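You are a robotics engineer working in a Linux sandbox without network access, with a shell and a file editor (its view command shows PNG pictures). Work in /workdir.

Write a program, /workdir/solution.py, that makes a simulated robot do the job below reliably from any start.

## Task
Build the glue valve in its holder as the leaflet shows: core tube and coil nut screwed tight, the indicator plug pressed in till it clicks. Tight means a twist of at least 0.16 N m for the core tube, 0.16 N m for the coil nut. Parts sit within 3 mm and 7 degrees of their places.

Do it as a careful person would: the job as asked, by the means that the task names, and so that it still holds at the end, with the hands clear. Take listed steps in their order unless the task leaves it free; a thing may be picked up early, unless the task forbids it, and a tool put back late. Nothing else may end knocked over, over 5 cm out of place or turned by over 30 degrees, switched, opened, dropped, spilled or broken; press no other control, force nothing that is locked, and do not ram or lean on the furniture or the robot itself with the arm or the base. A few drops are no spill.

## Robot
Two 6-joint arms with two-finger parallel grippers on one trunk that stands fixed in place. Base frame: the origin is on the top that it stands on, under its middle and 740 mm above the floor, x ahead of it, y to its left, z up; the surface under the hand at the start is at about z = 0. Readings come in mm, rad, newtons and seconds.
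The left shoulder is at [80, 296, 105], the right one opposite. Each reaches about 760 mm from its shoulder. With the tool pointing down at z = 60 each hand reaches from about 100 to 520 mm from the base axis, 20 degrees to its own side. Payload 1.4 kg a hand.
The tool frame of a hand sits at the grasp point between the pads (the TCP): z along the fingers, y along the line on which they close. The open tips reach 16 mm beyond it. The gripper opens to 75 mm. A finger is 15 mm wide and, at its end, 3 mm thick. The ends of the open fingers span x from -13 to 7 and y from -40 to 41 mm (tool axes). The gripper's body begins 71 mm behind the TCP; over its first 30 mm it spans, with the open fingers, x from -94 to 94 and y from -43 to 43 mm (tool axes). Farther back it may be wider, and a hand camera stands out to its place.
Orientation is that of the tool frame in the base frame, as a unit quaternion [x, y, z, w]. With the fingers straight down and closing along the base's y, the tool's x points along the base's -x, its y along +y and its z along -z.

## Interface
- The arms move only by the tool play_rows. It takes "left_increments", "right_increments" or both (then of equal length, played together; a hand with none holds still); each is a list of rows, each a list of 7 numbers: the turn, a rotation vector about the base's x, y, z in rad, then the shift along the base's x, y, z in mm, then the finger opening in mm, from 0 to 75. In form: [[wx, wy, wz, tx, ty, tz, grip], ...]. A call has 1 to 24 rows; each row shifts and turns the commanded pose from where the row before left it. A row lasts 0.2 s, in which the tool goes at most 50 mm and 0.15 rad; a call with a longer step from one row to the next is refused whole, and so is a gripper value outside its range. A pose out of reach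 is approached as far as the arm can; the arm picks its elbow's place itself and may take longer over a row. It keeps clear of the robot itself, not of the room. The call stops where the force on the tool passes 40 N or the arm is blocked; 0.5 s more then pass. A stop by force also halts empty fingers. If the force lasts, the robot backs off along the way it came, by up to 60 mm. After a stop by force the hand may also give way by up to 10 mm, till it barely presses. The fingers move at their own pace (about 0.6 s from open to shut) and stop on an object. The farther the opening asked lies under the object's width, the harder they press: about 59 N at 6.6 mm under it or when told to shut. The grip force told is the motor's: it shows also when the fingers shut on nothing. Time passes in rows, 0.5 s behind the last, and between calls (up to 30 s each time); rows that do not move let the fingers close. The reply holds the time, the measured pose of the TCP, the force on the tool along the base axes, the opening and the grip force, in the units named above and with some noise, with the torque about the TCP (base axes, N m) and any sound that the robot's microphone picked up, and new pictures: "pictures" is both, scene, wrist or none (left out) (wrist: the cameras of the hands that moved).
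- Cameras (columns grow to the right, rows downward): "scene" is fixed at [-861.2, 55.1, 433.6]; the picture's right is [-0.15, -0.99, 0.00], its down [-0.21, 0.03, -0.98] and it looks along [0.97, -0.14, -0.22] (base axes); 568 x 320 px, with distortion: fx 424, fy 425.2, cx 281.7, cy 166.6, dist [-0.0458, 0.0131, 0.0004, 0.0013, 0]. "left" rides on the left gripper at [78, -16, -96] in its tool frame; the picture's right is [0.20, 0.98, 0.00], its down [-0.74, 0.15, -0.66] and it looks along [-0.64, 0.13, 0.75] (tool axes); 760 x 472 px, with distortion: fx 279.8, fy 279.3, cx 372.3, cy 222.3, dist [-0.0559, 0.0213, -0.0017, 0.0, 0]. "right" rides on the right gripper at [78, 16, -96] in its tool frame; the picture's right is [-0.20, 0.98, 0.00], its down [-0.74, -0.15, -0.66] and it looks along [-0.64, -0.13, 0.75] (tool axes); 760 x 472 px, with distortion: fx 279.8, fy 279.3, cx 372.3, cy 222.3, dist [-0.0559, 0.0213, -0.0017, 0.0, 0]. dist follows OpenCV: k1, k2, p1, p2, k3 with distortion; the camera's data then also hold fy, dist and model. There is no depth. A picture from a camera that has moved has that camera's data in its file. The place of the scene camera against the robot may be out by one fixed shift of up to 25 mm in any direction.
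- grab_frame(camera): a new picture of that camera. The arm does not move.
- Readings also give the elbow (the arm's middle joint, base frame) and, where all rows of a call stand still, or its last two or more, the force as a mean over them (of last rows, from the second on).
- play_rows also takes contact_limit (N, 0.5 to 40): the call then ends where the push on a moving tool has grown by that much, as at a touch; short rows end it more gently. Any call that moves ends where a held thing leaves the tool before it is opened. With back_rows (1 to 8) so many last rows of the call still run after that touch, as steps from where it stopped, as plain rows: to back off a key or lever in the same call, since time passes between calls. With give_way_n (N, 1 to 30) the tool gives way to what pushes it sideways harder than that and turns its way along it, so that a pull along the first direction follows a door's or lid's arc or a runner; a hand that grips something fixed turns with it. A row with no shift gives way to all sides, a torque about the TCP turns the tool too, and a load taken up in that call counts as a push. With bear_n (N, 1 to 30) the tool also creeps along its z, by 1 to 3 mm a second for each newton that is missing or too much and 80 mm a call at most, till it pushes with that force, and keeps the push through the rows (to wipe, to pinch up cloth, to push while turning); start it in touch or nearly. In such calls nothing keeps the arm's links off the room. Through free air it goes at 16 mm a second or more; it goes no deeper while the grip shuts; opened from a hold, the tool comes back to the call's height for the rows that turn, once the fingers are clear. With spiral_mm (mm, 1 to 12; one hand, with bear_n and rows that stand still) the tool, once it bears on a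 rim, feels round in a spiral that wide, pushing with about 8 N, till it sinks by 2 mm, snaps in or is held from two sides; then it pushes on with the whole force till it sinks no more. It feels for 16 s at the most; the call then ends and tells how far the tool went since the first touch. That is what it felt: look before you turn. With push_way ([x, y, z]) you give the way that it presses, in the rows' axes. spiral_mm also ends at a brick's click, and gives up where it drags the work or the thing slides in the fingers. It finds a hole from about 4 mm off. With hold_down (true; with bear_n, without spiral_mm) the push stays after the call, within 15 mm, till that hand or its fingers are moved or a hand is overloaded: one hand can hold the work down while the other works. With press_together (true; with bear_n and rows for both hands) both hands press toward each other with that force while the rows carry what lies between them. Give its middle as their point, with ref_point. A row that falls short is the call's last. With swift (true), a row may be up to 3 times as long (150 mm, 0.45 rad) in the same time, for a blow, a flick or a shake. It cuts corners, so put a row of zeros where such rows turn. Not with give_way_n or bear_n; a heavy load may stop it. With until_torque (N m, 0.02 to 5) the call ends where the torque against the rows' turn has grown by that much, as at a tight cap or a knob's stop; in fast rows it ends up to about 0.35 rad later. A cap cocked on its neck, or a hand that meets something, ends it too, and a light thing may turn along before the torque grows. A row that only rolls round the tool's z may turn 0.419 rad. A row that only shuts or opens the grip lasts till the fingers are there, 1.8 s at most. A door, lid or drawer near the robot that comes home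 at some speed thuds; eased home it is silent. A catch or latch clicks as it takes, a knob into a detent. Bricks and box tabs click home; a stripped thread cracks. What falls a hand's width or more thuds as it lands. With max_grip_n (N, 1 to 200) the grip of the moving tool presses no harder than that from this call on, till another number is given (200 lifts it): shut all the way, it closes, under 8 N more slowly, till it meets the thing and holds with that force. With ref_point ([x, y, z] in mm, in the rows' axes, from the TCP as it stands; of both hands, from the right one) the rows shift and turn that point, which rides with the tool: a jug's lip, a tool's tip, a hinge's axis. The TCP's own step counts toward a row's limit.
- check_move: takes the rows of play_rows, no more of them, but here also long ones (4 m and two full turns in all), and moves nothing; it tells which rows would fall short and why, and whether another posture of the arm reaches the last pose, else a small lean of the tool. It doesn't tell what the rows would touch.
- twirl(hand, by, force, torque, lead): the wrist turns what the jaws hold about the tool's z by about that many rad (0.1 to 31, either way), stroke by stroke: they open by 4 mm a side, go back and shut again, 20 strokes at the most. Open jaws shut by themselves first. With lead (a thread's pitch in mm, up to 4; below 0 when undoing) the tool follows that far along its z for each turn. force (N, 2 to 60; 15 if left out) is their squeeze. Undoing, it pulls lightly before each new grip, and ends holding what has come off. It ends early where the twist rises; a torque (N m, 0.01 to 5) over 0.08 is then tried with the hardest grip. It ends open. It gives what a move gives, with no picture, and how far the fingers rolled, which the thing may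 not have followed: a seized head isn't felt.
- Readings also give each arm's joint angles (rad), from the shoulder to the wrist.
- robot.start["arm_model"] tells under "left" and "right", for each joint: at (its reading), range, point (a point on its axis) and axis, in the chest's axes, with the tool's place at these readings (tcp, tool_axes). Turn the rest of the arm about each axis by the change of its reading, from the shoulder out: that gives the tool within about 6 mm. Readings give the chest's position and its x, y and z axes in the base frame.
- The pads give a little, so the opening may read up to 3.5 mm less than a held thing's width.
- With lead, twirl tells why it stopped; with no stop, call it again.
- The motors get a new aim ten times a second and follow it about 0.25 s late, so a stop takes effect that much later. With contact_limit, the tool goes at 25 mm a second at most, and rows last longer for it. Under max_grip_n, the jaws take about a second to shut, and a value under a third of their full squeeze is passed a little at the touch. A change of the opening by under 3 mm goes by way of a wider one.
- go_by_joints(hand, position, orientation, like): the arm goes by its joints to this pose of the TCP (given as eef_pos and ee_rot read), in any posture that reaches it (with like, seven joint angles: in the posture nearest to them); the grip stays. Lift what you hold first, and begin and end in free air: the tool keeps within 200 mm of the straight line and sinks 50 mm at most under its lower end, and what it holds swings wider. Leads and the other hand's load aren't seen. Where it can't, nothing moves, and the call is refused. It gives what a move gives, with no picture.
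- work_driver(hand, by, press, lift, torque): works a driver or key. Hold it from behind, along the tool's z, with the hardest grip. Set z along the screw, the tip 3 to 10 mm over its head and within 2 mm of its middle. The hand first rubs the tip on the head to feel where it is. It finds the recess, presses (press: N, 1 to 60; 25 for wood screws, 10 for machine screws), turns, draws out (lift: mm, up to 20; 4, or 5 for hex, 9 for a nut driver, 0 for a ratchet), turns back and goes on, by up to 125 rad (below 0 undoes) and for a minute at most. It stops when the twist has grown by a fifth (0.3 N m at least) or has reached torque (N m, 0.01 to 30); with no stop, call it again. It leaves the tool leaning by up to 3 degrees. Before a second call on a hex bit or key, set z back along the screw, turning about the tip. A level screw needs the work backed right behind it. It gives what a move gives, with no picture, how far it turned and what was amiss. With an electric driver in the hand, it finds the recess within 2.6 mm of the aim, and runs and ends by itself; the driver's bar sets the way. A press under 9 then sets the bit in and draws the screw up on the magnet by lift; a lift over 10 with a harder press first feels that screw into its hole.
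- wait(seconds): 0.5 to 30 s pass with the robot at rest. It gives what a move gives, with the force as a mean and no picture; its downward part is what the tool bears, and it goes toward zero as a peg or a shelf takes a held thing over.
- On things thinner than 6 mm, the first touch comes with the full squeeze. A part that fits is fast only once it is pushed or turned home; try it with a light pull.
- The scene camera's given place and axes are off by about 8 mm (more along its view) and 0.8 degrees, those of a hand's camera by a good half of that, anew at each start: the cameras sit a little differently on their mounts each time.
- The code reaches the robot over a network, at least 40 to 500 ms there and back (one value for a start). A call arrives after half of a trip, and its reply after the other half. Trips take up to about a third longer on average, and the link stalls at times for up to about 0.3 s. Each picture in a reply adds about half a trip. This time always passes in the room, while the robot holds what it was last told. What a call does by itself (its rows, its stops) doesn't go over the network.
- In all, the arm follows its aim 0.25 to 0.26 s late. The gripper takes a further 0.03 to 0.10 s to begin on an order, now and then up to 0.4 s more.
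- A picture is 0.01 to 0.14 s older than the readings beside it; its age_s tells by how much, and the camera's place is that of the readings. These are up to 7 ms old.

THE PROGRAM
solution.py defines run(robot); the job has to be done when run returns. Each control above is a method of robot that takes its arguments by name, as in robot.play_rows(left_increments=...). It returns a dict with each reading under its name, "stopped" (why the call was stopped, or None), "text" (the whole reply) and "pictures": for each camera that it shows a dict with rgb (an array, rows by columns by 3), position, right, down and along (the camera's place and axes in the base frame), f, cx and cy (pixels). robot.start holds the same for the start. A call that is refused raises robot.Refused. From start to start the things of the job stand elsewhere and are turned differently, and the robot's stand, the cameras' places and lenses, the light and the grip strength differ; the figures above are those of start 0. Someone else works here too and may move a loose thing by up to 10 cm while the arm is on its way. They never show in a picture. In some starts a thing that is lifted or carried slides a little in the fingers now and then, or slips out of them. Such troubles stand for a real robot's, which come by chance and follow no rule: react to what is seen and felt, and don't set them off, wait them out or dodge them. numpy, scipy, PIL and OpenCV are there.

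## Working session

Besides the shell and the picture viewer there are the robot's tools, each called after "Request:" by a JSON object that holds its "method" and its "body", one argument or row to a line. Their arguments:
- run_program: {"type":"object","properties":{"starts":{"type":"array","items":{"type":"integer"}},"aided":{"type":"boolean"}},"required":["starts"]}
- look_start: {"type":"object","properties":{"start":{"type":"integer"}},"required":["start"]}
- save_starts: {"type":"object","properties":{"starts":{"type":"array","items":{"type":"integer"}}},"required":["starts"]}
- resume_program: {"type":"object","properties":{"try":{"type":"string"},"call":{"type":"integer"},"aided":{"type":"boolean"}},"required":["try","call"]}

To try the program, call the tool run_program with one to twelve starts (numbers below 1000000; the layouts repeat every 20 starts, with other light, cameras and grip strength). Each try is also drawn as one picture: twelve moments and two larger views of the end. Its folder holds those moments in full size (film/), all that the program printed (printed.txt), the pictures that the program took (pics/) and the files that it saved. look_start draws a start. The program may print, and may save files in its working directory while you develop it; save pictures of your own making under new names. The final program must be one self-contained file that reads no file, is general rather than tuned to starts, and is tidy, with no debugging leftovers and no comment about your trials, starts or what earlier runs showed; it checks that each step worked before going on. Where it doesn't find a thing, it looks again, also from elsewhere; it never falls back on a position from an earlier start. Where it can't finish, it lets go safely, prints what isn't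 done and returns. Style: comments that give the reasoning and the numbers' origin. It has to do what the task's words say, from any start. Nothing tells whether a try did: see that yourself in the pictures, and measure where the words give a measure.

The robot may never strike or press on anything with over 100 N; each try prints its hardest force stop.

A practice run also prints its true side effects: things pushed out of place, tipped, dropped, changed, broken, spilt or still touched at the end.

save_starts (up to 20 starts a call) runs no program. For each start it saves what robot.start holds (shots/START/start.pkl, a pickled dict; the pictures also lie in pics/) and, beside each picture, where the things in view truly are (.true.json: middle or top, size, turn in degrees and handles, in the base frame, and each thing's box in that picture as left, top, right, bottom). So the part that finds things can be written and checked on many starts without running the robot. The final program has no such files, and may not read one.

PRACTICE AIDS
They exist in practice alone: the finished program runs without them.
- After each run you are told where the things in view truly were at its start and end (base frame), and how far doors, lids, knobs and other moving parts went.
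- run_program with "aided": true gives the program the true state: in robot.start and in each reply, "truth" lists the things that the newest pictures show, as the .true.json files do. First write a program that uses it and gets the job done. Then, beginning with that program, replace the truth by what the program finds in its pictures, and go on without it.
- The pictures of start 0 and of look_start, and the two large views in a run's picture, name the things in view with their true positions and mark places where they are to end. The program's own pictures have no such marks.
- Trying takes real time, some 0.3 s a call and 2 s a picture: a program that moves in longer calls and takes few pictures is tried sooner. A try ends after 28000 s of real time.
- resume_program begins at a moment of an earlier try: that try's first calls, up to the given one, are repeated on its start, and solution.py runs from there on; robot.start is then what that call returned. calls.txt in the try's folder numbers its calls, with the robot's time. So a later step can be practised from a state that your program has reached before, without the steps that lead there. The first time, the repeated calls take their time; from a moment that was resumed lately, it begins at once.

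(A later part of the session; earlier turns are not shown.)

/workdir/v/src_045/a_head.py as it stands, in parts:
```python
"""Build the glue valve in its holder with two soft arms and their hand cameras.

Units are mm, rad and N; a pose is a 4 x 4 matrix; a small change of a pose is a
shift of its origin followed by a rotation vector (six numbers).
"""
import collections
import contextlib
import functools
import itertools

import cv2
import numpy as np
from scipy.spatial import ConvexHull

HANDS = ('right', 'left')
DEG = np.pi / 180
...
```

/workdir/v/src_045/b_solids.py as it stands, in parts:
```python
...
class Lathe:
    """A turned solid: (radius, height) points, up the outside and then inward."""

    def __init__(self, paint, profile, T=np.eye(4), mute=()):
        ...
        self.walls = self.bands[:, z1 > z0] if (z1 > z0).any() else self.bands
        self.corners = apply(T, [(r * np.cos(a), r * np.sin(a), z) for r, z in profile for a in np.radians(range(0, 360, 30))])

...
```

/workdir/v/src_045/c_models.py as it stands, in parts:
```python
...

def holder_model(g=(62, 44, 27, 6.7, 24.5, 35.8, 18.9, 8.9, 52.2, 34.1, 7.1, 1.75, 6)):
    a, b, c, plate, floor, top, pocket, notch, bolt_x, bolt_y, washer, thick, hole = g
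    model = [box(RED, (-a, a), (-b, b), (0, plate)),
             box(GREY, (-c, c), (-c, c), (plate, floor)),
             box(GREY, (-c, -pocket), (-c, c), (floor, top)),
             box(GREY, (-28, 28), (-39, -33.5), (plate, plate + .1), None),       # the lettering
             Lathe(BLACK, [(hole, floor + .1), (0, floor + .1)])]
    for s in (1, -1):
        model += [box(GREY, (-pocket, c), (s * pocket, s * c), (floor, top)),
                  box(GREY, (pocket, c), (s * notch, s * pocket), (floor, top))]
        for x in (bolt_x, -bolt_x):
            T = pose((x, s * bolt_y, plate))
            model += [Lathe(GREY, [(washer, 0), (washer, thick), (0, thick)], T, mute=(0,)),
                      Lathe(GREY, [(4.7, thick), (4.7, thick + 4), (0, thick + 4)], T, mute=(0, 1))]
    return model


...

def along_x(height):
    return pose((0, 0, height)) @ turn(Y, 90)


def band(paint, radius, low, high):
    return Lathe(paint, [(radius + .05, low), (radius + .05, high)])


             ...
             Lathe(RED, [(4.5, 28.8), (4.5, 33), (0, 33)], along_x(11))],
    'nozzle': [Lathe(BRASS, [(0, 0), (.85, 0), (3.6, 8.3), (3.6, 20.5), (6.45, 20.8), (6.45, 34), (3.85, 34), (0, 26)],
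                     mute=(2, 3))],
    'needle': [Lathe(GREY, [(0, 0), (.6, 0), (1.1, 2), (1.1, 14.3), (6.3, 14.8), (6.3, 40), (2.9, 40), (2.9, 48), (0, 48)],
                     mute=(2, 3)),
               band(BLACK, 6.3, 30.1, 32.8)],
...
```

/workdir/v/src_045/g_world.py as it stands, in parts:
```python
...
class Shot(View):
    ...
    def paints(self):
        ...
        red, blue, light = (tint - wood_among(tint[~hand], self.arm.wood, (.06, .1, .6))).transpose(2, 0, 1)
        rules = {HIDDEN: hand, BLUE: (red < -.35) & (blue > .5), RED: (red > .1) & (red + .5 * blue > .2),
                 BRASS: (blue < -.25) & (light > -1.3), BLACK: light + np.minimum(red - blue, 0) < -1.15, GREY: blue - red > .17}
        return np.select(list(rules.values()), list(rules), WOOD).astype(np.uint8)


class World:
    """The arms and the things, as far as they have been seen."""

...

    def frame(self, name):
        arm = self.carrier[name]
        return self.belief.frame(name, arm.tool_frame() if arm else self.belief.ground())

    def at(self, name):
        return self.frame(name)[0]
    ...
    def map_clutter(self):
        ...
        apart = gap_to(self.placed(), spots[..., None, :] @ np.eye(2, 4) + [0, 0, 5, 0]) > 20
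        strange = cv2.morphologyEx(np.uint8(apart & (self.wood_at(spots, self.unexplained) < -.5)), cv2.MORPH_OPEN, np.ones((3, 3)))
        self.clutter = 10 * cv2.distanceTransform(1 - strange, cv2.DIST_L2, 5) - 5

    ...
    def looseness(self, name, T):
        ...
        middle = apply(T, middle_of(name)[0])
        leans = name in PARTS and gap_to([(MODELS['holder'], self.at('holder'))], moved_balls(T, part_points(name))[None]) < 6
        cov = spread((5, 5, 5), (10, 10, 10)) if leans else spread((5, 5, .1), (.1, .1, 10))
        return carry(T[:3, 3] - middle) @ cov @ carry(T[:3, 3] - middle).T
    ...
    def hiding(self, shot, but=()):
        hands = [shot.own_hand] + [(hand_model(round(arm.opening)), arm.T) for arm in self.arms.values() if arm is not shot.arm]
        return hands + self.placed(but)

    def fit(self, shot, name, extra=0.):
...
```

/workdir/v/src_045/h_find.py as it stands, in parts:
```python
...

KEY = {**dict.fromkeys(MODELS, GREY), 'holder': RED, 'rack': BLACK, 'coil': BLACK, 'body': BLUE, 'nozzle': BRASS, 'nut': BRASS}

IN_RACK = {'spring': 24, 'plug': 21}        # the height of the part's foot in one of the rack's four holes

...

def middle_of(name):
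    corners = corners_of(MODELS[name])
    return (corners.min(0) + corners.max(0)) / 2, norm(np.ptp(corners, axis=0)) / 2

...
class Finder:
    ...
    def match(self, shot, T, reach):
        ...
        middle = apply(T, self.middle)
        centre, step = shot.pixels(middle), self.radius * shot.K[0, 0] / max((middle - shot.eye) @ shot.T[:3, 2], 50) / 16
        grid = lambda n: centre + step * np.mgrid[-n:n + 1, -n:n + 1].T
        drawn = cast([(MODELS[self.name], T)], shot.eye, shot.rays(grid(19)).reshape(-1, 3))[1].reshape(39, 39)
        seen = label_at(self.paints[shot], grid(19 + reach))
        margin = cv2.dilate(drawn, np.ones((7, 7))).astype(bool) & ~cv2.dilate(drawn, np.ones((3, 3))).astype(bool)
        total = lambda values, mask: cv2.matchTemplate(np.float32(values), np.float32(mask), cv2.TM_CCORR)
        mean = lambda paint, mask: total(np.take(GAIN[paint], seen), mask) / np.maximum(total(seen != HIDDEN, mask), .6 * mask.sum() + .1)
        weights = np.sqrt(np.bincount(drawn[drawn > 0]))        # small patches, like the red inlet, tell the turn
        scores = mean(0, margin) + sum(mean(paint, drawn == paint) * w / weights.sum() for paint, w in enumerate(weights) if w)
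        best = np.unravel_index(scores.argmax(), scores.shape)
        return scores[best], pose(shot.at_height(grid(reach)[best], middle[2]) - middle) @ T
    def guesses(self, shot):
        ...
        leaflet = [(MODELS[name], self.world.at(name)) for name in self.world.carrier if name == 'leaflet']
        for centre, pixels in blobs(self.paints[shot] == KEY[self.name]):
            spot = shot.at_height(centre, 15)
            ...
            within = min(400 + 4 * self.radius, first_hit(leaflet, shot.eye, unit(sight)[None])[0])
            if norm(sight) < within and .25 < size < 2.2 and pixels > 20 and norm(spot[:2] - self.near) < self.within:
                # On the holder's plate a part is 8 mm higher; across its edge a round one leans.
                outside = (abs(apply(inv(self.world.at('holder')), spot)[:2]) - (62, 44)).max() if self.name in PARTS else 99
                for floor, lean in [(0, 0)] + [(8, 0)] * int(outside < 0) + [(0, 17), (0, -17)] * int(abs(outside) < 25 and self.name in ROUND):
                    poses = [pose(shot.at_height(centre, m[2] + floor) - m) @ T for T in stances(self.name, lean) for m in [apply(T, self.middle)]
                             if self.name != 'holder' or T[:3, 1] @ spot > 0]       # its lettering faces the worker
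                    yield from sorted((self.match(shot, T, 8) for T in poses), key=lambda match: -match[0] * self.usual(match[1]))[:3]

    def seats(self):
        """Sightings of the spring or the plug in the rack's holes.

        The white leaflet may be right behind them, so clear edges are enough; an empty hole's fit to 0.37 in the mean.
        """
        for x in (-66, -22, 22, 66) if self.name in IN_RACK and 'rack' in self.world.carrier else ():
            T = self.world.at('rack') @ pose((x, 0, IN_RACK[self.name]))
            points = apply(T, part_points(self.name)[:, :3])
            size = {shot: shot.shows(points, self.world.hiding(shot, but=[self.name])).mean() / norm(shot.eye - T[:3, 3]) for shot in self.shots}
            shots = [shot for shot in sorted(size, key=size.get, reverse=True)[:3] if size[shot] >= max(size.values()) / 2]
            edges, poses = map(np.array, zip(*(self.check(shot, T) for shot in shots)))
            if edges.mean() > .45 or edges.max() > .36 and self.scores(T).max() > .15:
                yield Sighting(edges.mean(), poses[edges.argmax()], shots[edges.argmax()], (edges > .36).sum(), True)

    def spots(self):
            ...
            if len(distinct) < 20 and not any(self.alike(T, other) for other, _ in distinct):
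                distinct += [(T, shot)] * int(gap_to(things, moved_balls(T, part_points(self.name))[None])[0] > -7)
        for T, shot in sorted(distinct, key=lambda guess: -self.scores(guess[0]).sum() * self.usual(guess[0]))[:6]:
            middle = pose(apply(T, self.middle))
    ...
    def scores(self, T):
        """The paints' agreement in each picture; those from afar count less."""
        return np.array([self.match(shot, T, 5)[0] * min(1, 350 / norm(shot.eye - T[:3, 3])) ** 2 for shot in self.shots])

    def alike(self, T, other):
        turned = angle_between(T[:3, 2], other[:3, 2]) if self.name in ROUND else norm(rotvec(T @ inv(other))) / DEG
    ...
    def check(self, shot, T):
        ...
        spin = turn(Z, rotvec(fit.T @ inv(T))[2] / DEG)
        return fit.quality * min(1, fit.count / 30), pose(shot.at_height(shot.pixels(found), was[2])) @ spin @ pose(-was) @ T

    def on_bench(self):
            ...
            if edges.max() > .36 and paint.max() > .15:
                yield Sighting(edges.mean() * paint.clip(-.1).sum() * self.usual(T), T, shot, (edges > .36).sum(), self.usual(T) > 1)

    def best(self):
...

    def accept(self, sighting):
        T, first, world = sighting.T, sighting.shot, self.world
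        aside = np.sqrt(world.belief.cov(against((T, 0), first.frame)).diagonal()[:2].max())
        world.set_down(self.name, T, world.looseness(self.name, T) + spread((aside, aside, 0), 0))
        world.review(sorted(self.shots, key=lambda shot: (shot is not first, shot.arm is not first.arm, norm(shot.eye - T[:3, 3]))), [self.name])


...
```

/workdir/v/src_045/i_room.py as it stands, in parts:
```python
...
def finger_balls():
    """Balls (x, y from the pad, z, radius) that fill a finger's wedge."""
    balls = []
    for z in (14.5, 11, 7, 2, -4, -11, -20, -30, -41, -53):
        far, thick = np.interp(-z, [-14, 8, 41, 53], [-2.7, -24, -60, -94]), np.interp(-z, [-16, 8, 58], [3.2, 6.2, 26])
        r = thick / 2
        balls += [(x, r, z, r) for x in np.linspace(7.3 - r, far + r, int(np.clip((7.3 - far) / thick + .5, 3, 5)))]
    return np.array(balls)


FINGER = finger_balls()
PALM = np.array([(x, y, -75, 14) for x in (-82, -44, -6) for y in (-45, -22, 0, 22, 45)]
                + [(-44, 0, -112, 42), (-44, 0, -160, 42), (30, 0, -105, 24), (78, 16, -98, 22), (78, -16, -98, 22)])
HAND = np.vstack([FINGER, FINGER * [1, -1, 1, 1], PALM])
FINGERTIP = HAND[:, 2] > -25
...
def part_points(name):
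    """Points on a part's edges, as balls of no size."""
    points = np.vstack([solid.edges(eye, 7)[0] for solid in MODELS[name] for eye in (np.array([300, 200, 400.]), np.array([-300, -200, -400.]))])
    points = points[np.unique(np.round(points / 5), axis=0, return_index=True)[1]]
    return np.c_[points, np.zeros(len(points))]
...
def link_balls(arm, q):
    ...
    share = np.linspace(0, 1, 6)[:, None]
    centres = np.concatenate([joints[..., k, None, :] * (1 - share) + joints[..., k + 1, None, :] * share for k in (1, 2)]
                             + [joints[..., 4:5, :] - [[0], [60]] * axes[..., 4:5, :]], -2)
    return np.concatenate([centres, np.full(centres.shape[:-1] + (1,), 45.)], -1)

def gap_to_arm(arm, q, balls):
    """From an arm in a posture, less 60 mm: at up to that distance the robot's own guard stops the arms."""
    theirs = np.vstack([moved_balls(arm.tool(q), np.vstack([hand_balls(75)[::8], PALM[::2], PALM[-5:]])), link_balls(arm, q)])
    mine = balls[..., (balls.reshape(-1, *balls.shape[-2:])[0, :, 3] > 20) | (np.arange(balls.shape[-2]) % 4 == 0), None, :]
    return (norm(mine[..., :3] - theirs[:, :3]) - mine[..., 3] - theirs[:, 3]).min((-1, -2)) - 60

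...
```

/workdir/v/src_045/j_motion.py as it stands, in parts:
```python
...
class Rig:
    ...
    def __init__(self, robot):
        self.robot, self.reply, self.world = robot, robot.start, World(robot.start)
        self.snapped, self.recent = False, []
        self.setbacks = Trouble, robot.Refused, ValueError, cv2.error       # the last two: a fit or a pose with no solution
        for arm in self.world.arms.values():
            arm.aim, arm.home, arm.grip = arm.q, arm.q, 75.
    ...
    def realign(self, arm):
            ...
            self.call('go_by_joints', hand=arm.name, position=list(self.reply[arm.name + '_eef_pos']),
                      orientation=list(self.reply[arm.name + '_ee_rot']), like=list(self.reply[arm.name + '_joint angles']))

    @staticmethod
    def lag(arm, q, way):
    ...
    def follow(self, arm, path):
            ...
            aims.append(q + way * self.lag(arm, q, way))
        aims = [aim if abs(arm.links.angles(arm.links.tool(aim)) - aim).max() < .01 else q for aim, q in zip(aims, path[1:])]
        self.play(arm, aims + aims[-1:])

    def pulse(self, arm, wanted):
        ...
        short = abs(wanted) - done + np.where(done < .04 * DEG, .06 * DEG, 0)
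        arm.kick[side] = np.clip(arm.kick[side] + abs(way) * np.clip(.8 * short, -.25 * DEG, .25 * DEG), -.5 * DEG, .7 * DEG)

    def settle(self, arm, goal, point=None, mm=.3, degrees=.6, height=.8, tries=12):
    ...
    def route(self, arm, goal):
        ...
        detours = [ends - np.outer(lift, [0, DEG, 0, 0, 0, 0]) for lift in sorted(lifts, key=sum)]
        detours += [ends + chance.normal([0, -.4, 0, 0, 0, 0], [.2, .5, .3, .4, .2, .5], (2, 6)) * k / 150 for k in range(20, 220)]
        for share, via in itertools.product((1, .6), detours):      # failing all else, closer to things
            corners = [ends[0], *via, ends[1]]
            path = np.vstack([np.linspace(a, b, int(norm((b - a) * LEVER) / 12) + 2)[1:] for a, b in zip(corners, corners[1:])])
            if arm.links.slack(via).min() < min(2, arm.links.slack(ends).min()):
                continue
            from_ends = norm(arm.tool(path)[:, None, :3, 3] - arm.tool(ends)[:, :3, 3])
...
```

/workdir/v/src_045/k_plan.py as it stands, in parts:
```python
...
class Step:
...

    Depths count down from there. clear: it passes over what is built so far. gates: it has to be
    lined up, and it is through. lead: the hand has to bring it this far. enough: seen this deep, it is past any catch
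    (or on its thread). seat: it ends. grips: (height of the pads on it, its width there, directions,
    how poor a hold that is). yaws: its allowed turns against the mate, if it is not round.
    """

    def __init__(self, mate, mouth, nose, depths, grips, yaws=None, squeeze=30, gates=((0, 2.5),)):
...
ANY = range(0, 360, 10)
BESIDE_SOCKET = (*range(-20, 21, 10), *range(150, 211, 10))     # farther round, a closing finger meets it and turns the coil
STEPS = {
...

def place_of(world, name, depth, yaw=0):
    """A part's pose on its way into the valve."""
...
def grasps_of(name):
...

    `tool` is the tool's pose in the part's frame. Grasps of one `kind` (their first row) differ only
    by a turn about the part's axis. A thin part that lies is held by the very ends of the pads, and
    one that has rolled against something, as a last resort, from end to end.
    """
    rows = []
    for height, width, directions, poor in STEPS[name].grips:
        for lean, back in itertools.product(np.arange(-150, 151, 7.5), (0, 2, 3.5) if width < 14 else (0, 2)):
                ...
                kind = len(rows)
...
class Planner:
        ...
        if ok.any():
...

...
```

```bash
cd /workdir && cat > tidy1.py <<'EOF'
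from ed import *
sub('a','''"""Build the glue valve in its holder with two soft arms and their hand cameras.

Units are''','''"""Build the glue valve in its holder with two soft arms and their hand cameras.

The arms' readings are degrees off and their joints stick, while the fits have less than a
millimetre of play. So nothing is done by dead reckoning:

1. Both hand cameras look round. Models of the holder and the parts are found by their paints
   and laid on the pictures' edges.
2. One Kalman filter holds the poses of all things and the errors of arms and cameras. Each
   picture corrects it, so a held part is always aimed against what it goes into.
3. The parts go in as the leaflet orders: body, nozzle, needle, spring, core tube (screwed),
   coil, nut (screwed), plug (pressed). One that can't go in as it lies is first put down anew.
4. Each step is checked by eye, twist or ear. After a trouble the hands are emptied, what has
   moved or fallen is looked for again, and the step is planned afresh.

Units are''')
sub('b','''        self.corners = apply(T, [(r * np.cos(a), r * np.sin(a), z) for r, z in profile for a in np.radians(range(0, 360, 30))])''',
'''        angles = np.radians(range(0, 360, 30))
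        self.corners = apply(T, [(r * np.cos(a), r * np.sin(a), z) for r, z in profile for a in angles])''')
sub('b','''    """A turned solid: (radius, height) points, up the outside and then inward."""''',
'''    """A turned solid: (radius, height) points, up the outside and then inward. The rings at `mute` don't show."""''')
sub('c','''def holder_model(g=(62, 44, 27, 6.7, 24.5, 35.8, 18.9, 8.9, 52.2, 34.1, 7.1, 1.75, 6)):
    a, b, c, plate, floor, top, pocket, notch, bolt_x, bolt_y, washer, thick, hole = g
    model = [box(RED, (-a, a), (-b, b), (0, plate)),
             box(GREY, (-c, c), (-c, c), (plate, floor)),
             box(GREY, (-c, -pocket), (-c, c), (floor, top)),
             box(GREY, (-28, 28), (-39, -33.5), (plate, plate + .1), None),       # the lettering
             Lathe(BLACK, [(hole, floor + .1), (0, floor + .1)])]
    for s in (1, -1):
        model += [box(GREY, (-pocket, c), (s * pocket, s * c), (floor, top)),
                  box(GREY, (pocket, c), (s * notch, s * pocket), (floor, top))]
        for x in (bolt_x, -bolt_x):
            T = pose((x, s * bolt_y, plate))
            model += [Lathe(GREY, [(washer, 0), (washer, thick), (0, thick)], T, mute=(0,)),
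                      Lathe(GREY, [(4.7, thick), (4.7, thick + 4), (0, thick + 4)], T, mute=(0, 1))]
    return model
''','''def holder_model():
    """A bolted plate with a block on it. The block has a square pocket, and a notch toward x."""
    plate, floor, top = 6.7, 24.5, 35.8             # heights
    block, pocket, notch = 27, 18.9, 8.9            # half widths
    model = [box(RED, (-62, 62), (-44, 44), (0, plate)),
             box(GREY, (-block, block), (-block, block), (plate, floor)),
             box(GREY, (-block, -pocket), (-block, block), (floor, top)),
             box(GREY, (-28, 28), (-39, -33.5), (plate, plate + .1), None),       # the lettering
             Lathe(BLACK, [(6, floor + .1), (0, floor + .1)])]                    # the hole for the nozzle
    for s in (1, -1):
        model += [box(GREY, (-pocket, block), (s * pocket, s * block), (floor, top)),
                  box(GREY, (pocket, block), (s * notch, s * pocket), (floor, top))]
        for x in (52.2, -52.2):
            T = pose((x, s * 34.1, plate))
            model += [Lathe(GREY, [(7.1, 0), (7.1, 1.75), (0, 1.75)], T, mute=(0,)),
                      Lathe(GREY, [(4.7, 1.75), (4.7, 5.75), (0, 5.75)], T, mute=(0, 1))]
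    return model
''')
sub('c','''    'nozzle': [Lathe(BRASS, [(0, 0), (.85, 0), (3.6, 8.3), (3.6, 20.5), (6.45, 20.8), (6.45, 34), (3.85, 34), (0, 26)],
                     mute=(2, 3))],
    'needle': [Lathe(GREY, [(0, 0), (.6, 0), (1.1, 2), (1.1, 14.3), (6.3, 14.8), (6.3, 40), (2.9, 40), (2.9, 48), (0, 48)],
                     mute=(2, 3)),''','''    'nozzle': [Lathe(BRASS, [(0, 0), (.85, 0), (3.6, 8.3), (3.6, 20.5), (6.45, 20.8), (6.45, 34), (3.85, 34),
                             (0, 26)], mute=(2, 3))],
    'needle': [Lathe(GREY, [(0, 0), (.6, 0), (1.1, 2), (1.1, 14.3), (6.3, 14.8), (6.3, 40), (2.9, 40), (2.9, 48),
                            (0, 48)], mute=(2, 3)),''')
sub('c','''def along_x(height):
    return pose((0, 0, height)) @ turn(Y, 90)


def band(paint, radius, low, high):
    return''','''def along_x(height):
    return pose((0, 0, height)) @ turn(Y, 90)


def band(paint, radius, low, high):
    """A stripe round a turned part."""
    return''')
sub('g','''        rules = {HIDDEN: hand, BLUE: (red < -.35) & (blue > .5), RED: (red > .1) & (red + .5 * blue > .2),
                 BRASS: (blue < -.25) & (light > -1.3), BLACK: light + np.minimum(red - blue, 0) < -1.15, GREY: blue - red > .17}
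''','''        rules = {HIDDEN: hand,
                 BLUE: (red < -.35) & (blue > .5),
                 RED: (red > .1) & (red + .5 * blue > .2),
                 BRASS: (blue < -.25) & (light > -1.3),
                 BLACK: light + np.minimum(red - blue, 0) < -1.15,
                 GREY: blue - red > .17}
''')
sub('g','''    def frame(self, name):
        arm = self.carrier[name]
''','''    def frame(self, name):
        if name not in self.carrier:
            raise Trouble('it is not known where the %s is' % name)
        arm = self.carrier[name]
''')
sub('g','''        strange = cv2.morphologyEx(np.uint8(apart & (self.wood_at(spots, self.unexplained) < -.5)), cv2.MORPH_OPEN, np.ones((3, 3)))
''','''        strange = apart & (self.wood_at(spots, self.unexplained) < -.5)
        strange = cv2.morphologyEx(np.uint8(strange), cv2.MORPH_OPEN, np.ones((3, 3)))
''')
sub('g','''        leans = name in PARTS and gap_to([(MODELS['holder'], self.at('holder'))], moved_balls(T, part_points(name))[None]) < 6
''','''        points = moved_balls(T, part_points(name))[None]
        leans = name in PARTS and gap_to([(MODELS['holder'], self.at('holder'))], points) < 6
''')
sub('g','''        hands = [shot.own_hand] + [(hand_model(round(arm.opening)), arm.T) for arm in self.arms.values() if arm is not shot.arm]
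        return hands + self.placed(but)
''','''        """All that may hide a thing in a picture."""
        other = self.other(shot.arm)
        return [shot.own_hand, (hand_model(round(other.opening)), other.T), *self.placed(but)]
''')
sub('h','''KEY = {**dict.fromkeys(MODELS, GREY), 'holder': RED, 'rack': BLACK, 'coil': BLACK, 'body': BLUE, 'nozzle': BRASS, 'nut': BRASS}

''','''MAIN_PAINT = {'holder': RED, 'rack': BLACK, 'coil': BLACK, 'body': BLUE, 'nozzle': BRASS, 'nut': BRASS,
              'needle': GREY, 'spring': GREY, 'tube': GREY, 'plug': GREY}
''')
sub('h','KEY[self.name]','MAIN_PAINT[self.name]')
sub('h','''def middle_of(name):
''','''def middle_of(name):
    """The middle of a thing's box, and the radius of the ball round it."""
''')
sub('h','''        centre, step = shot.pixels(middle), self.radius * shot.K[0, 0] / max((middle - shot.eye) @ shot.T[:3, 2], 50) / 16
        grid = lambda n: centre + step * np.mgrid[-n:n + 1, -n:n + 1].T
''','''        step = self.radius * shot.K[0, 0] / max((middle - shot.eye) @ shot.T[:3, 2], 50) / 16
        grid = lambda n: shot.pixels(middle) + step * np.mgrid[-n:n + 1, -n:n + 1].T
''')
sub('h','''        total = lambda values, mask: cv2.matchTemplate(np.float32(values), np.float32(mask), cv2.TM_CCORR)
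        mean = lambda paint, mask: total(np.take(GAIN[paint], seen), mask) / np.maximum(total(seen != HIDDEN, mask), .6 * mask.sum() + .1)
        weights = np.sqrt(np.bincount(drawn[drawn > 0]))        # small patches, like the red inlet, tell the turn
        scores = mean(0, margin) + sum(mean(paint, drawn == paint) * w / weights.sum() for paint, w in enumerate(weights) if w)
''','''
        def mean(paint, mask):
            gain, shown = (cv2.matchTemplate(np.float32(values), np.float32(mask), cv2.TM_CCORR)
                           for values in (np.take(GAIN[paint], seen), seen != HIDDEN))
            return gain / np.maximum(shown, .6 * mask.sum() + .1)

        weights = np.sqrt(np.bincount(drawn[drawn > 0]))        # small patches, like the red inlet, tell the turn
        scores = sum(mean(paint, drawn == paint) * w / weights.sum() for paint, w in enumerate(weights) if w)
        scores += mean(WOOD, margin)
''')
sub('h','''            if norm(sight) < within and .25 < size < 2.2 and pixels > 20 and norm(spot[:2] - self.near) < self.within:
                # On the holder's plate a part is 8 mm higher; across its edge a round one leans.
                outside = (abs(apply(inv(self.world.at('holder')), spot)[:2]) - (62, 44)).max() if self.name in PARTS else 99
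                for floor, lean in [(0, 0)] + [(8, 0)] * int(outside < 0) + [(0, 17), (0, -17)] * int(abs(outside) < 25 and self.name in ROUND):
                    poses = [pose(shot.at_height(centre, m[2] + floor) - m) @ T for T in stances(self.name, lean) for m in [apply(T, self.middle)]
                             if self.name != 'holder' or T[:3, 1] @ spot > 0]       # its lettering faces the worker
                    yield from sorted((self.match(shot, T, 8) for T in poses), key=lambda match: -match[0] * self.usual(match[1]))[:3]
''','''            if norm(sight) < within and .25 < size < 2.2 and pixels > 20 and norm(spot[:2] - self.near) < self.within:
                for floor, lean in self.supports(spot):
                    matches = []
                    for T in stances(self.name, lean):
                        if self.name != 'holder' or T[:3, 1] @ spot > 0:        # its lettering faces the worker
                            middle = apply(T, self.middle)
                            shift = shot.at_height(centre, middle[2] + floor) - middle
                            matches.append(self.match(shot, pose(shift) @ T, 8))
                    yield from sorted(matches, key=lambda match: -match[0] * self.usual(match[1]))[:3]

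    def supports(self, spot):
        """Heights and leans at a spot: on the holder's plate a part is 8 mm higher; across its edge it leans."""
        yield 0, 0
        if self.name in PARTS:
            outside = (abs(apply(inv(self.world.at('holder')), spot)[:2]) - (62, 44)).max()
            if outside < 0:
                yield 8, 0
            if abs(outside) < 25 and self.name in ROUND:
                yield from ((0, 17), (0, -17))
''')
sub('h','''        The white leaflet may be right behind them, so clear edges are enough; an empty hole's fit to 0.37 in the mean.
''','''        The white leaflet may be right behind them, so clear edges are enough; those of an empty
        hole fit to 0.37 in the mean.
''')
sub('h','''            size = {shot: shot.shows(points, self.world.hiding(shot, but=[self.name])).mean() / norm(shot.eye - T[:3, 3]) for shot in self.shots}
            shots = [shot for shot in sorted(size, key=size.get, reverse=True)[:3] if size[shot] >= max(size.values()) / 2]
''','''            size = {shot: shot.shows(points, self.world.hiding(shot, but=[self.name])).mean()
                    / norm(shot.eye - T[:3, 3]) for shot in self.shots}
            largest = sorted(size, key=size.get, reverse=True)[:3]
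            shots = [shot for shot in largest if size[shot] >= size[largest[0]] / 2]
''')
sub('h','''                distinct += [(T, shot)] * int(gap_to(things, moved_balls(T, part_points(self.name))[None])[0] > -7)
''','''                if gap_to(things, moved_balls(T, part_points(self.name))[None])[0] > -7:
                    distinct.append((T, shot))
''')
sub('h','''        return np.array([self.match(shot, T, 5)[0] * min(1, 350 / norm(shot.eye - T[:3, 3])) ** 2 for shot in self.shots])
''','''        return np.array([self.match(shot, T, 5)[0] * min(1, 350 / norm(shot.eye - T[:3, 3])) ** 2
                         for shot in self.shots])
''')
sub('h','''        return fit.quality * min(1, fit.count / 30), pose(shot.at_height(shot.pixels(found), was[2])) @ spin @ pose(-was) @ T
''','''        level = pose(shot.at_height(shot.pixels(found), was[2])) @ spin @ pose(-was) @ T
        return fit.quality * min(1, fit.count / 30), level
''')
sub('h','''                yield Sighting(edges.mean() * paint.clip(-.1).sum() * self.usual(T), T, shot, (edges > .36).sum(), self.usual(T) > 1)
''','''                merit = edges.mean() * paint.clip(-.1).sum() * self.usual(T)
                yield Sighting(merit, T, shot, (edges > .36).sum(), self.usual(T) > 1)
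''')
sub('h','''    def accept(self, sighting):
''','''    def accept(self, sighting):
        """Take a sighting into the filter, and refine it in all the pictures, the best first."""
''')
sub('h','''        world.review(sorted(self.shots, key=lambda shot: (shot is not first, shot.arm is not first.arm, norm(shot.eye - T[:3, 3]))), [self.name])
''','''        rank = lambda shot: (shot is not first, shot.arm is not first.arm, norm(shot.eye - T[:3, 3]))
        world.review(sorted(self.shots, key=rank), [self.name])
''')
sub('i','''    """Balls (x, y from the pad, z, radius) that fill a finger's wedge."""
    balls = []
    for z in (14.5, 11, 7, 2, -4, -11, -20, -30, -41, -53):
        far, thick = np.interp(-z, [-14, 8, 41, 53], [-2.7, -24, -60, -94]), np.interp(-z, [-16, 8, 58], [3.2, 6.2, 26])
''','''    """Balls (x, y from the pad, z, radius) that fill a finger's wedge.

    Its edge on the camera's side is straight. The far one slants by 45 degrees, and flares at the
    root to the 94 mm that are given for the gripper's body.
    """
    balls = []
    for z in (14.5, 11, 7, 2, -4, -11, -20, -30, -41, -53):
        far = np.interp(-z, [-14, 8, 41, 53], [-2.7, -24, -60, -94])
        thick = np.interp(-z, [-16, 8, 58], [3.2, 6.2, 26])
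''')
sub('i','''PALM = np.array([(x, y, -75, 14) for x in (-82, -44, -6) for y in (-45, -22, 0, 22, 45)]
                + [(-44, 0, -112, 42), (-44, 0, -160, 42), (30, 0, -105, 24), (78, 16, -98, 22), (78, -16, -98, 22)])
''','''PALM = np.array([(x, y, -75, 14) for x in (-82, -44, -6) for y in (-45, -22, 0, 22, 45)]     # the rail
                + [(-44, 0, -112, 42), (-44, 0, -160, 42)]                                   # the motors
                + [(30, 0, -105, 24), (78, 16, -98, 22), (78, -16, -98, 22)])                # either camera
''')
sub('i','''    points = np.vstack([solid.edges(eye, 7)[0] for solid in MODELS[name] for eye in (np.array([300, 200, 400.]), np.array([-300, -200, -400.]))])
''','''    eye = np.array([300, 200, 400.])
    points = np.vstack([solid.edges(side * eye, 7)[0] for solid in MODELS[name] for side in (1, -1)])
''')
sub('i','''    centres = np.concatenate([joints[..., k, None, :] * (1 - share) + joints[..., k + 1, None, :] * share for k in (1, 2)]
                             + [joints[..., 4:5, :] - [[0], [60]] * axes[..., 4:5, :]], -2)
''','''    links = [joints[..., k, None, :] * (1 - share) + joints[..., k + 1, None, :] * share for k in (1, 2)]
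    centres = np.concatenate(links + [joints[..., 4:5, :] - [[0], [60]] * axes[..., 4:5, :]], -2)
''')
sub('i','''    theirs = np.vstack([moved_balls(arm.tool(q), np.vstack([hand_balls(75)[::8], PALM[::2], PALM[-5:]])), link_balls(arm, q)])
    mine = balls[..., (balls.reshape(-1, *balls.shape[-2:])[0, :, 3] > 20) | (np.arange(balls.shape[-2]) % 4 == 0), None, :]
''','''    hand = moved_balls(arm.tool(q), np.vstack([hand_balls(75)[::8], PALM[::2], PALM[-5:]]))
    theirs, radii = np.vstack([hand, link_balls(arm, q)]), balls[0, :, 3]
    mine = balls[:, (radii > 20) | (np.arange(len(radii)) % 4 == 0), None]      # of the small ones, some will do
''')
sub('j','''        self.snapped, self.recent = False, []
        self.setbacks = Trouble, robot.Refused, ValueError, cv2.error       # the last two: a fit or a pose with no solution
''','''        self.snapped = False                        # whether the plug's catch has been heard
        self.recent = []                            # the newest picture
        # What a step may end with; the last two are a fit or a pose that has no solution.
        self.setbacks = Trouble, robot.Refused, ValueError, cv2.error
''')
sub('j','''                      orientation=list(self.reply[arm.name + '_ee_rot']), like=list(self.reply[arm.name + '_joint angles']))
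''','''                      orientation=list(self.reply[arm.name + '_ee_rot']),
                      like=list(self.reply[arm.name + '_joint angles']))
''')
sub('j','''        aims = [aim if abs(arm.links.angles(arm.links.tool(aim)) - aim).max() < .01 else q for aim, q in zip(aims, path[1:])]
''','''        # Aims are sent as poses, so one that the arm would take in another posture goes without its lead.
        unique = lambda aim: abs(arm.links.angles(arm.links.tool(aim)) - aim).max() < .01
        aims = [aim if unique(aim) else q for aim, q in zip(aims, path[1:])]
''')
sub('j','''        arm.kick[side] = np.clip(arm.kick[side] + abs(way) * np.clip(.8 * short, -.25 * DEG, .25 * DEG), -.5 * DEG, .7 * DEG)
''','''        lesson = abs(way) * np.clip(.8 * short, -.25 * DEG, .25 * DEG)
        arm.kick[side] = np.clip(arm.kick[side] + lesson, -.5 * DEG, .7 * DEG)
''')
sub('j','''        detours += [ends + chance.normal([0, -.4, 0, 0, 0, 0], [.2, .5, .3, .4, .2, .5], (2, 6)) * k / 150 for k in range(20, 220)]
''','''        detours += [ends + chance.normal([0, -.4, 0, 0, 0, 0], [.2, .5, .3, .4, .2, .5], (2, 6)) * k / 150
                    for k in range(20, 220)]
''')
sub('j','''            path = np.vstack([np.linspace(a, b, int(norm((b - a) * LEVER) / 12) + 2)[1:] for a, b in zip(corners, corners[1:])])
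''','''            path = np.vstack([np.linspace(a, b, int(norm((b - a) * LEVER) / 12) + 2)[1:]
                              for a, b in zip(corners, corners[1:])])
''')
sub('k','''    Depths count down from there. clear: it passes over what is built so far. gates: it has to be
    lined up, and it is through. lead: the hand has to bring it this far. enough: seen this deep, it is past any catch
    (or on its thread). seat: it ends. grips: (height of the pads on it, its width there, directions,
    how poor a hold that is). yaws: its allowed turns against the mate, if it is not round.
    """
''','''    Depths count down from there; they follow from the parts' sizes.
      clear    it passes over what is built so far
      gates    pairs: it has to be lined up, and it is through
      lead     the hand has to bring it this far
      enough   seen this deep, it is past any catch, or on its thread
      seat     it ends
    A grip is: the height of the pads on it, its width there, directions, and how poor a hold that is.
    `yaws` are its allowed turns against the mate, if it is not round; `squeeze` is in N.
    """
''')
s=open('src/k_plan.py').read(); a=s.index('BESIDE_SOCKET = '); b=s.index('def place_of')
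s=s[:a]+'''BESIDE_SOCKET = (*range(-20, 21, 10), *range(150, 211, 10))     # farther round, a closing finger turns the coil
STEPS = {
    'body': Step('holder', (0, 0, 35.8), 0, (-7, 10, 8, 10),
                 [(20, 36, (0, 180), 0), (33.5, 19.7, ANY, 3)], yaws=(0,)),
    'nozzle': Step('body', (0, 0, 35.3), 20.8, (-28, 3.5, 24, 26.5),
                   [(33.2, 12.9, ANY, 0), (25.5, 12.9, ANY, 2), (13, 7.2, ANY, 4)], gates=((0, 1.5),)),
    'needle': Step('body', (0, 0, 35.3), 14.8, (-22, 6, 6, 8.5),
                   [(30, 12.6, ANY, 0), (20, 12.6, ANY, 3)]),
    'spring': Step('needle', (0, 0, 48), 0, (-8, 6, 4.5, 8),
                   [(15.3, 12, ANY, 0), (8, 12, ANY, 3)], squeeze=15),
    'tube': Step('body', (0, 0, 35.7), 0, (-42, 6.5, 4.5, 9.7),
                 [(28, 18, ANY, 0)], gates=((-24, -20), (0, 2.5))),         # over the spring, then over the collar
    'coil': Step('tube', (0, 0, 50), 0, (-22, 36, 33, 36),
                 [(20, 35.8, BESIDE_SOCKET, 0), (34.5, 35.8, ANY, 4)], yaws=(180,)),
    'nut': Step('tube', (0, 0, 65), 0, (-7, 6, 4, 14),
                [(11, 26.2, ANY, 0), (7, 26.2, ANY, 3)]),
    'plug': Step('coil', (33.3, 0, 26), 0, (-17, 8, 5.5, 8),
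                 [(22, 17.8, (0, 180), 0), (27, 21.6, (90, 270), 3)], yaws=(0, 180)),
}


'''+s[b:]; open('src/k_plan.py','w').write(s)
sub('k','''    `tool` is the tool's pose in the part's frame. Grasps of one `kind` (their first row) differ only
    by a turn about the part's axis. A thin part that lies is held by the very ends of the pads, and
    one that has rolled against something, as a last resort, from end to end.
    """
    rows = []
''','''    `tool` is the tool's pose in the part's frame. Grasps of one `kind` (the index of their first row)
    differ only by a turn about the part's axis. A thin part that lies is held by the very ends of the
    pads (`back`), and one that has rolled against something, as a last resort, from end to end.
    """
    rows, part = [], [(MODELS[name], np.eye(4))]
''')
sub('k','''free = gap_to([(MODELS[name], np.eye(4))], ''','free = gap_to(part, ')
sub('k','''risky = gap_to([(MODELS[name], np.eye(4))], ''','risky = gap_to(part, ')
sub('k','''        kind = len(rows)
        rows += [(tool, length, kind, 25) for tool in pose(length / 2 * Z) @ turn(Z, ANY) @ turn(X, way) @ pose(-PAD - 2 * Z)]
''','''        kind, tools = len(rows), pose(length / 2 * Z) @ turn(Z, ANY) @ turn(X, way) @ pose(-PAD - 2 * Z)
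        rows += [(tool, length, kind, 25) for tool in tools]
''')
sub('k','''        """How poorly an arm can run through each row of tool poses; infinite if it can't."""
''','''        """How poorly an arm can run through each row of tool poses; infinite if it can't.

        The margins are what the arm may stray: 3 degrees to the joints' limits, 1 mm at the
        fingertips, which the camera watches, and 5 mm for the rest. The elbow stays bent by 30 degrees.
        """
''')
sub('k','''            tips, rest = balls[:, :, FINGERTIP], np.concatenate([balls[:, :, ~FINGERTIP], link_balls(arm, q[ok])[:, :, 3:]], 2)
''','''            tips = balls[:, :, FINGERTIP]
            rest = np.concatenate([balls[:, :, ~FINGERTIP], link_balls(arm, q[ok])[:, :, 3:]], 2)
''')
sub('k','''            posture = (q[ok, 0, 4] / DEG / 60) ** 2 + (q[ok, 0, 5] / DEG / 100) ** 2 + (np.maximum(reach - 400, 0) / 100) ** 2
            with np.errstate(divide='ignore'):
                tight = [4, 1.5, 1, 10] / np.maximum(np.c_[slack[ok] - 3, gap - 1, floor - .7, wide - 5] + self.spent, 0)
''','''            posture = norm(np.c_[q[ok, 0, 4:] / DEG / [60, 100], np.maximum(reach - 400, 0) / 100]) ** 2
            margins = np.c_[slack[ok] - 3, gap - 1, floor - .7, wide - 5] + self.spent
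            with np.errstate(divide='ignore'):
                tight = [4, 1.5, 1, 10] / np.maximum(margins, 0)
''')
sub('k','''        costs = np.min([self.in_valve(arm, turn(Z, yaw) @ self.grasps.tool, self.grasps.width) for yaw in self.step.yaws or (0,)], 0)
''','''        costs = np.min([self.in_valve(arm, turn(Z, yaw) @ self.grasps.tool, self.grasps.width)
                        for yaw in self.step.yaws or (0,)], 0)
''')
sub('k','''    def cheapest(self, costs, spot=None):
        a, k = np.unravel_index(np.argmin(costs), np.shape(costs))
        return Move(costs[a][k], self.arms[a], self.grasps[k], spot)

    def where_it_is(self):
''','''    def cheapest(self, costs):
        a, k = np.unravel_index(np.argmin(costs), np.shape(costs))
        return Move(costs[a][k], self.arms[a], self.grasps[k], None)

    def where_it_is(self):
        """For each arm and grasp, the cost of taking the part."""
''')
sub('k','''        count = 30 if self.name in ROUND and turns[-1][2, 2] > .9 else 250      # a round part that stands has no turn to choose
        return [resting(self.name, turn(Z, chance.uniform(0, 360)) @ chance.choice(turns), spot) for spot in spots[bare & free][:count]]
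''','''        count = 30 if self.name in ROUND and turns[-1][2, 2] > .9 else 250      # standing, it has no turn to choose
        return [resting(self.name, turn(Z, chance.uniform(0, 360)) @ chance.choice(turns), spot)
                for spot in spots[bare & free][:count]]
''')
sub('k','''        spots = chance.uniform((190, -330), (430, 330), (1500, 2))
''','''        spots = chance.uniform((190, -330), (430, 330), (1500, 2))      # where the hands reach pointing down
''')
sub('l','''        poses = pose(target) @ sights @ pose(np.outer(distances, -Z))[:, None] @ turn(Z, range(0, 360, 20)) @ turn(Y, 22) @ pose(-eye)
''','''        tools = turn(Z, range(0, 360, 20)) @ turn(Y, 22) @ pose(-eye)
        poses = pose(target) @ sights @ pose(np.outer(distances, -Z))[:, None] @ tools
''')
sub('l','''            merit += 2 * norm(np.cross(unit(target - eyes), unit(across))) + abs(np.cross(unit(target - eyes), unit(across))[:, 2])
''','''            askew = np.cross(unit(target - eyes), unit(across))
            merit += 2 * norm(askew) + abs(askew[:, 2])
''')
sub('l','''                seen = sum((label_at(finder.paints[shot], shot.pixels(spots[None]))[0] != HIDDEN) * (250 / norm(spots - shot.eye)) ** 2 for shot in shots)
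''','''                seen = sum((label_at(finder.paints[shot], shot.pixels(spots[None]))[0] != HIDDEN)
                           * (250 / norm(spots - shot.eye)) ** 2 for shot in shots)
''')
sub('l','''class Hands(Rig):
''','''class Hands(Rig):
    """Looking, taking and putting down."""

''')
sub('l','''    def seize(self, name, move):
''','''    def seize(self, name, move):
        """Shut the fingers on a part. The pads give, so the opening reads up to 3.5 mm under its width."""
''')
sub('l','''    def put_down(self, name, arm, spot):
''','''    def put_down(self, name, arm, spot):
        """Aimed 1 mm into the bench, the part touches it before it is let go."""
''')
sub('m','''TRIES = [(0, 0, 0), (0, 0, 0), *apply(pose(), [(.8, 0, 0), (-.8, 0, 0), (0, .8, 0), (0, -.8, 0)]),
         (1.1, 1.1, 0), (-1.1, -1.1, 0), (1.1, -1.1, 0), (-1.1, 1.1, 0)]
''','''OFFSETS = [0 * X, 0 * X, .8 * X, -.8 * X, .8 * Y, -.8 * Y, *1.1 * np.array([X + Y, -X - Y, X - Y, Y - X])]
''')
sub('m','enumerate(TRIES)','enumerate(OFFSETS)')
sub('m','TIGHT = .16         # N m','TIGHT = .16         # N m, as the task says')
sub('m','''class Builder(Hands):
''','''class Builder(Hands):
    """Leading parts in, screwing, pressing, and seeing how they sit."""

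''')
sub('m','''        """Seen from above, the empty bore is blue: log(blue / red) is 1.4 or more over the wood's. With brass in it, under 0.6."""
''','''        """The empty bore is blue: log(blue / red) is 1.4 or more over the wood's. With brass in it, under 0.6."""
''')
sub('m','''        points = points[points[:, 2] >= np.median(points[:, 2])]
''','''        points, yaw = points[points[:, 2] >= np.median(points[:, 2])], heading(last[:, 0]) - heading(place[:, 0])
''')
sub('m','''shot, heading(last[:, 0]) - heading(place[:, 0])) and''','shot, yaw) and')
sub('n','''class Job(Builder):
''','''class Job(Builder):
    """The whole job, and what to do when a step fails."""

''')
sub('n','''    def assemble(self, name):
''','''    def assemble(self, name):
        """Work on a part till it sits in the valve, and tight if it has a thread."""
''')
EOF
python3 tidy1.py && awk 'length>120{print FILENAME":"FNR": "length}' src/*.py; python3 mk.py; grep -n "gap_to_arm" src/*.py; cat a15.py | head -30
```

```text
2293 lines
src/i_room.py:57:def gap_to_arm(arm, q, balls):
src/j_motion.py:141:        gap = np.minimum(gap_to(self.world.placed(but=[held]), balls), gap_to_arm(other, other.q, balls))
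src/k_plan.py:120:            wide = np.minimum(wide, gap_to_arm(other, other.home, rest[:, 0]) + 5)
from off import *
import rp
from multiprocessing import Pool
def one(run):
    cv2.setNumThreads(1)
    L=pickle.load(open(f'{run}/log.pkl','rb'))[:60]; first=pickle.load(open(f'{run}/first.pkl','rb')); W=World(first); P={h:[] for h in HANDS}; TR={}
    for e in L[1:]:
        r=e['rep']
        for t in r.get('truth') or []: TR.setdefault(SHORT.get(t['name'],t['name']),t)
        for a in W.arms.values(): a.read(r)
        for h,p in r.get('pictures',{}).items():
            if len(P[h])<6: p={**p,'rgb':cv2.imdecode(p['rgb'],1)}; P[h].append(p); W.shots.append(Shot(p,W.arms[h]))
        if len(W.shots)==12: break
    for h in HANDS: W.learn_camera(W.arms[h],P[h])
    out=run[5:]+':'
    for n in ['holder',*(sys.argv[2].split(',') if len(sys.argv)>2 else LOOSE)]:
        F=Finder(W,n,W.shots,*(((350,0),450) if n=='holder' else (W.at('holder')[:2,3],450)))
        if not (B:=F.best()): out+=f' {n} NONE'; continue
        ok=B.views>1 and B.usual
        if ok: F.accept(B)
        if n=='holder': W.set_down('leaflet',find_leaflet(W),spread(1,1)); continue
        e=norm(apply(W.at(n) if ok else B.T,F.middle)-TR[n]['centre']) if n in TR else 999
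        if n=='needle' and n in TR:
            if not ok: F.accept(B)
            out+=f" [{angle_between(W.at(n)[:3,2],truth_pose(TR[n])[:3,2]):.0f} deg {norm(apply(W.at(n),F.middle)-TR[n]['centre']):.0f} mm {B.merit:.2f}]"
        out+=f' {n[:4]}{B.views}'+('' if ok else '?')+(f'({B.merit:.1f})' if B.merit<.6 else '')+(f' BAD({e:.0f})' if e>20 else '')
    print(out,flush=True)
if __name__=='__main__': Pool(2).map(one,sorted(glob.glob('runs/'+sys.argv[1])),1)
```

```bash
cd /workdir && (python3 a15.py '038_start4[6-9]'; python3 a6.py 9 12) 2>&1 | tail -30; ./b.sh
```

```text
038_start48: rack3 plug3(0.6) spri2(0.4) body3 coil3 nut3 nozz3 tube3 [2 deg 11 mm 0.57] need3(0.6)
038_start46: rack3 plug3 spri3(0.5) body3 coil3 nut3 nozz3 tube3 [19 deg 10 mm 0.41] need3?(0.4)
038_start49: rack3 plug3 spri3(0.5) body3 coil3 nut3 nozz3 tube3 [15 deg 14 mm 0.98] need3
12: homes [-58, 2]
   body: | 4.0 r lean -7 h 20.0 w 36 (1s)
   nozzle: | 4.0 r lean 0 h 33.2 w 13 (4s)
   needle: | 30.0 l lean -113 h 18.7 w 13 -> [215. 296.] z0 | 12.5 l lean 68 h 31.3 w 13 (12s)
   spring: | 5.2 r lean 0 h 15.3 w 12 (3s)
   tube: | 3.9 r lean 8 h 28.0 w 18 strokes right 240 (3s)
   coil: | 5.1 r lean 8 h 20.0 w 36 straighten 1.4 r lean 8 h 20.0 w 36 (1s)
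   nut: | 3.6 r lean -15 h 11.0 w 26 strokes right 240 (3s)
   plug: | 4.8 l lean 15 h 22.0 w 18 (0s)
9: homes [-60, 58]
   body: | 18.4 l lean 23 h 20.0 w 36 -> [218. -95.] z1 | 14.1 r lean -7 h 33.5 w 20 (10s)
   nozzle: | 4.8 r lean 8 h 33.2 w 13 (4s)
   needle: | 15.9 l lean 120 h 28.2 w 13 -> [202.  53.] z0 | 8.1 r lean -52 h 32.1 w 13 (4s)
   spring: | 6.1 r lean 15 h 15.3 w 12 (3s)
   tube: | 4.2 r lean -22 h 28.0 w 18 strokes right 246 (1s)
   coil: | 4.7 r lean -23 h 20.0 w 36 straighten 1.5 r lean 15 h 20.0 w 36 (1s)
   nut: | 4.4 r lean 15 h 11.0 w 26 strokes right 180 (2s)
   plug: | 7.8 r lean 15 h 22.0 w 18 (0s)
2417 lines
```

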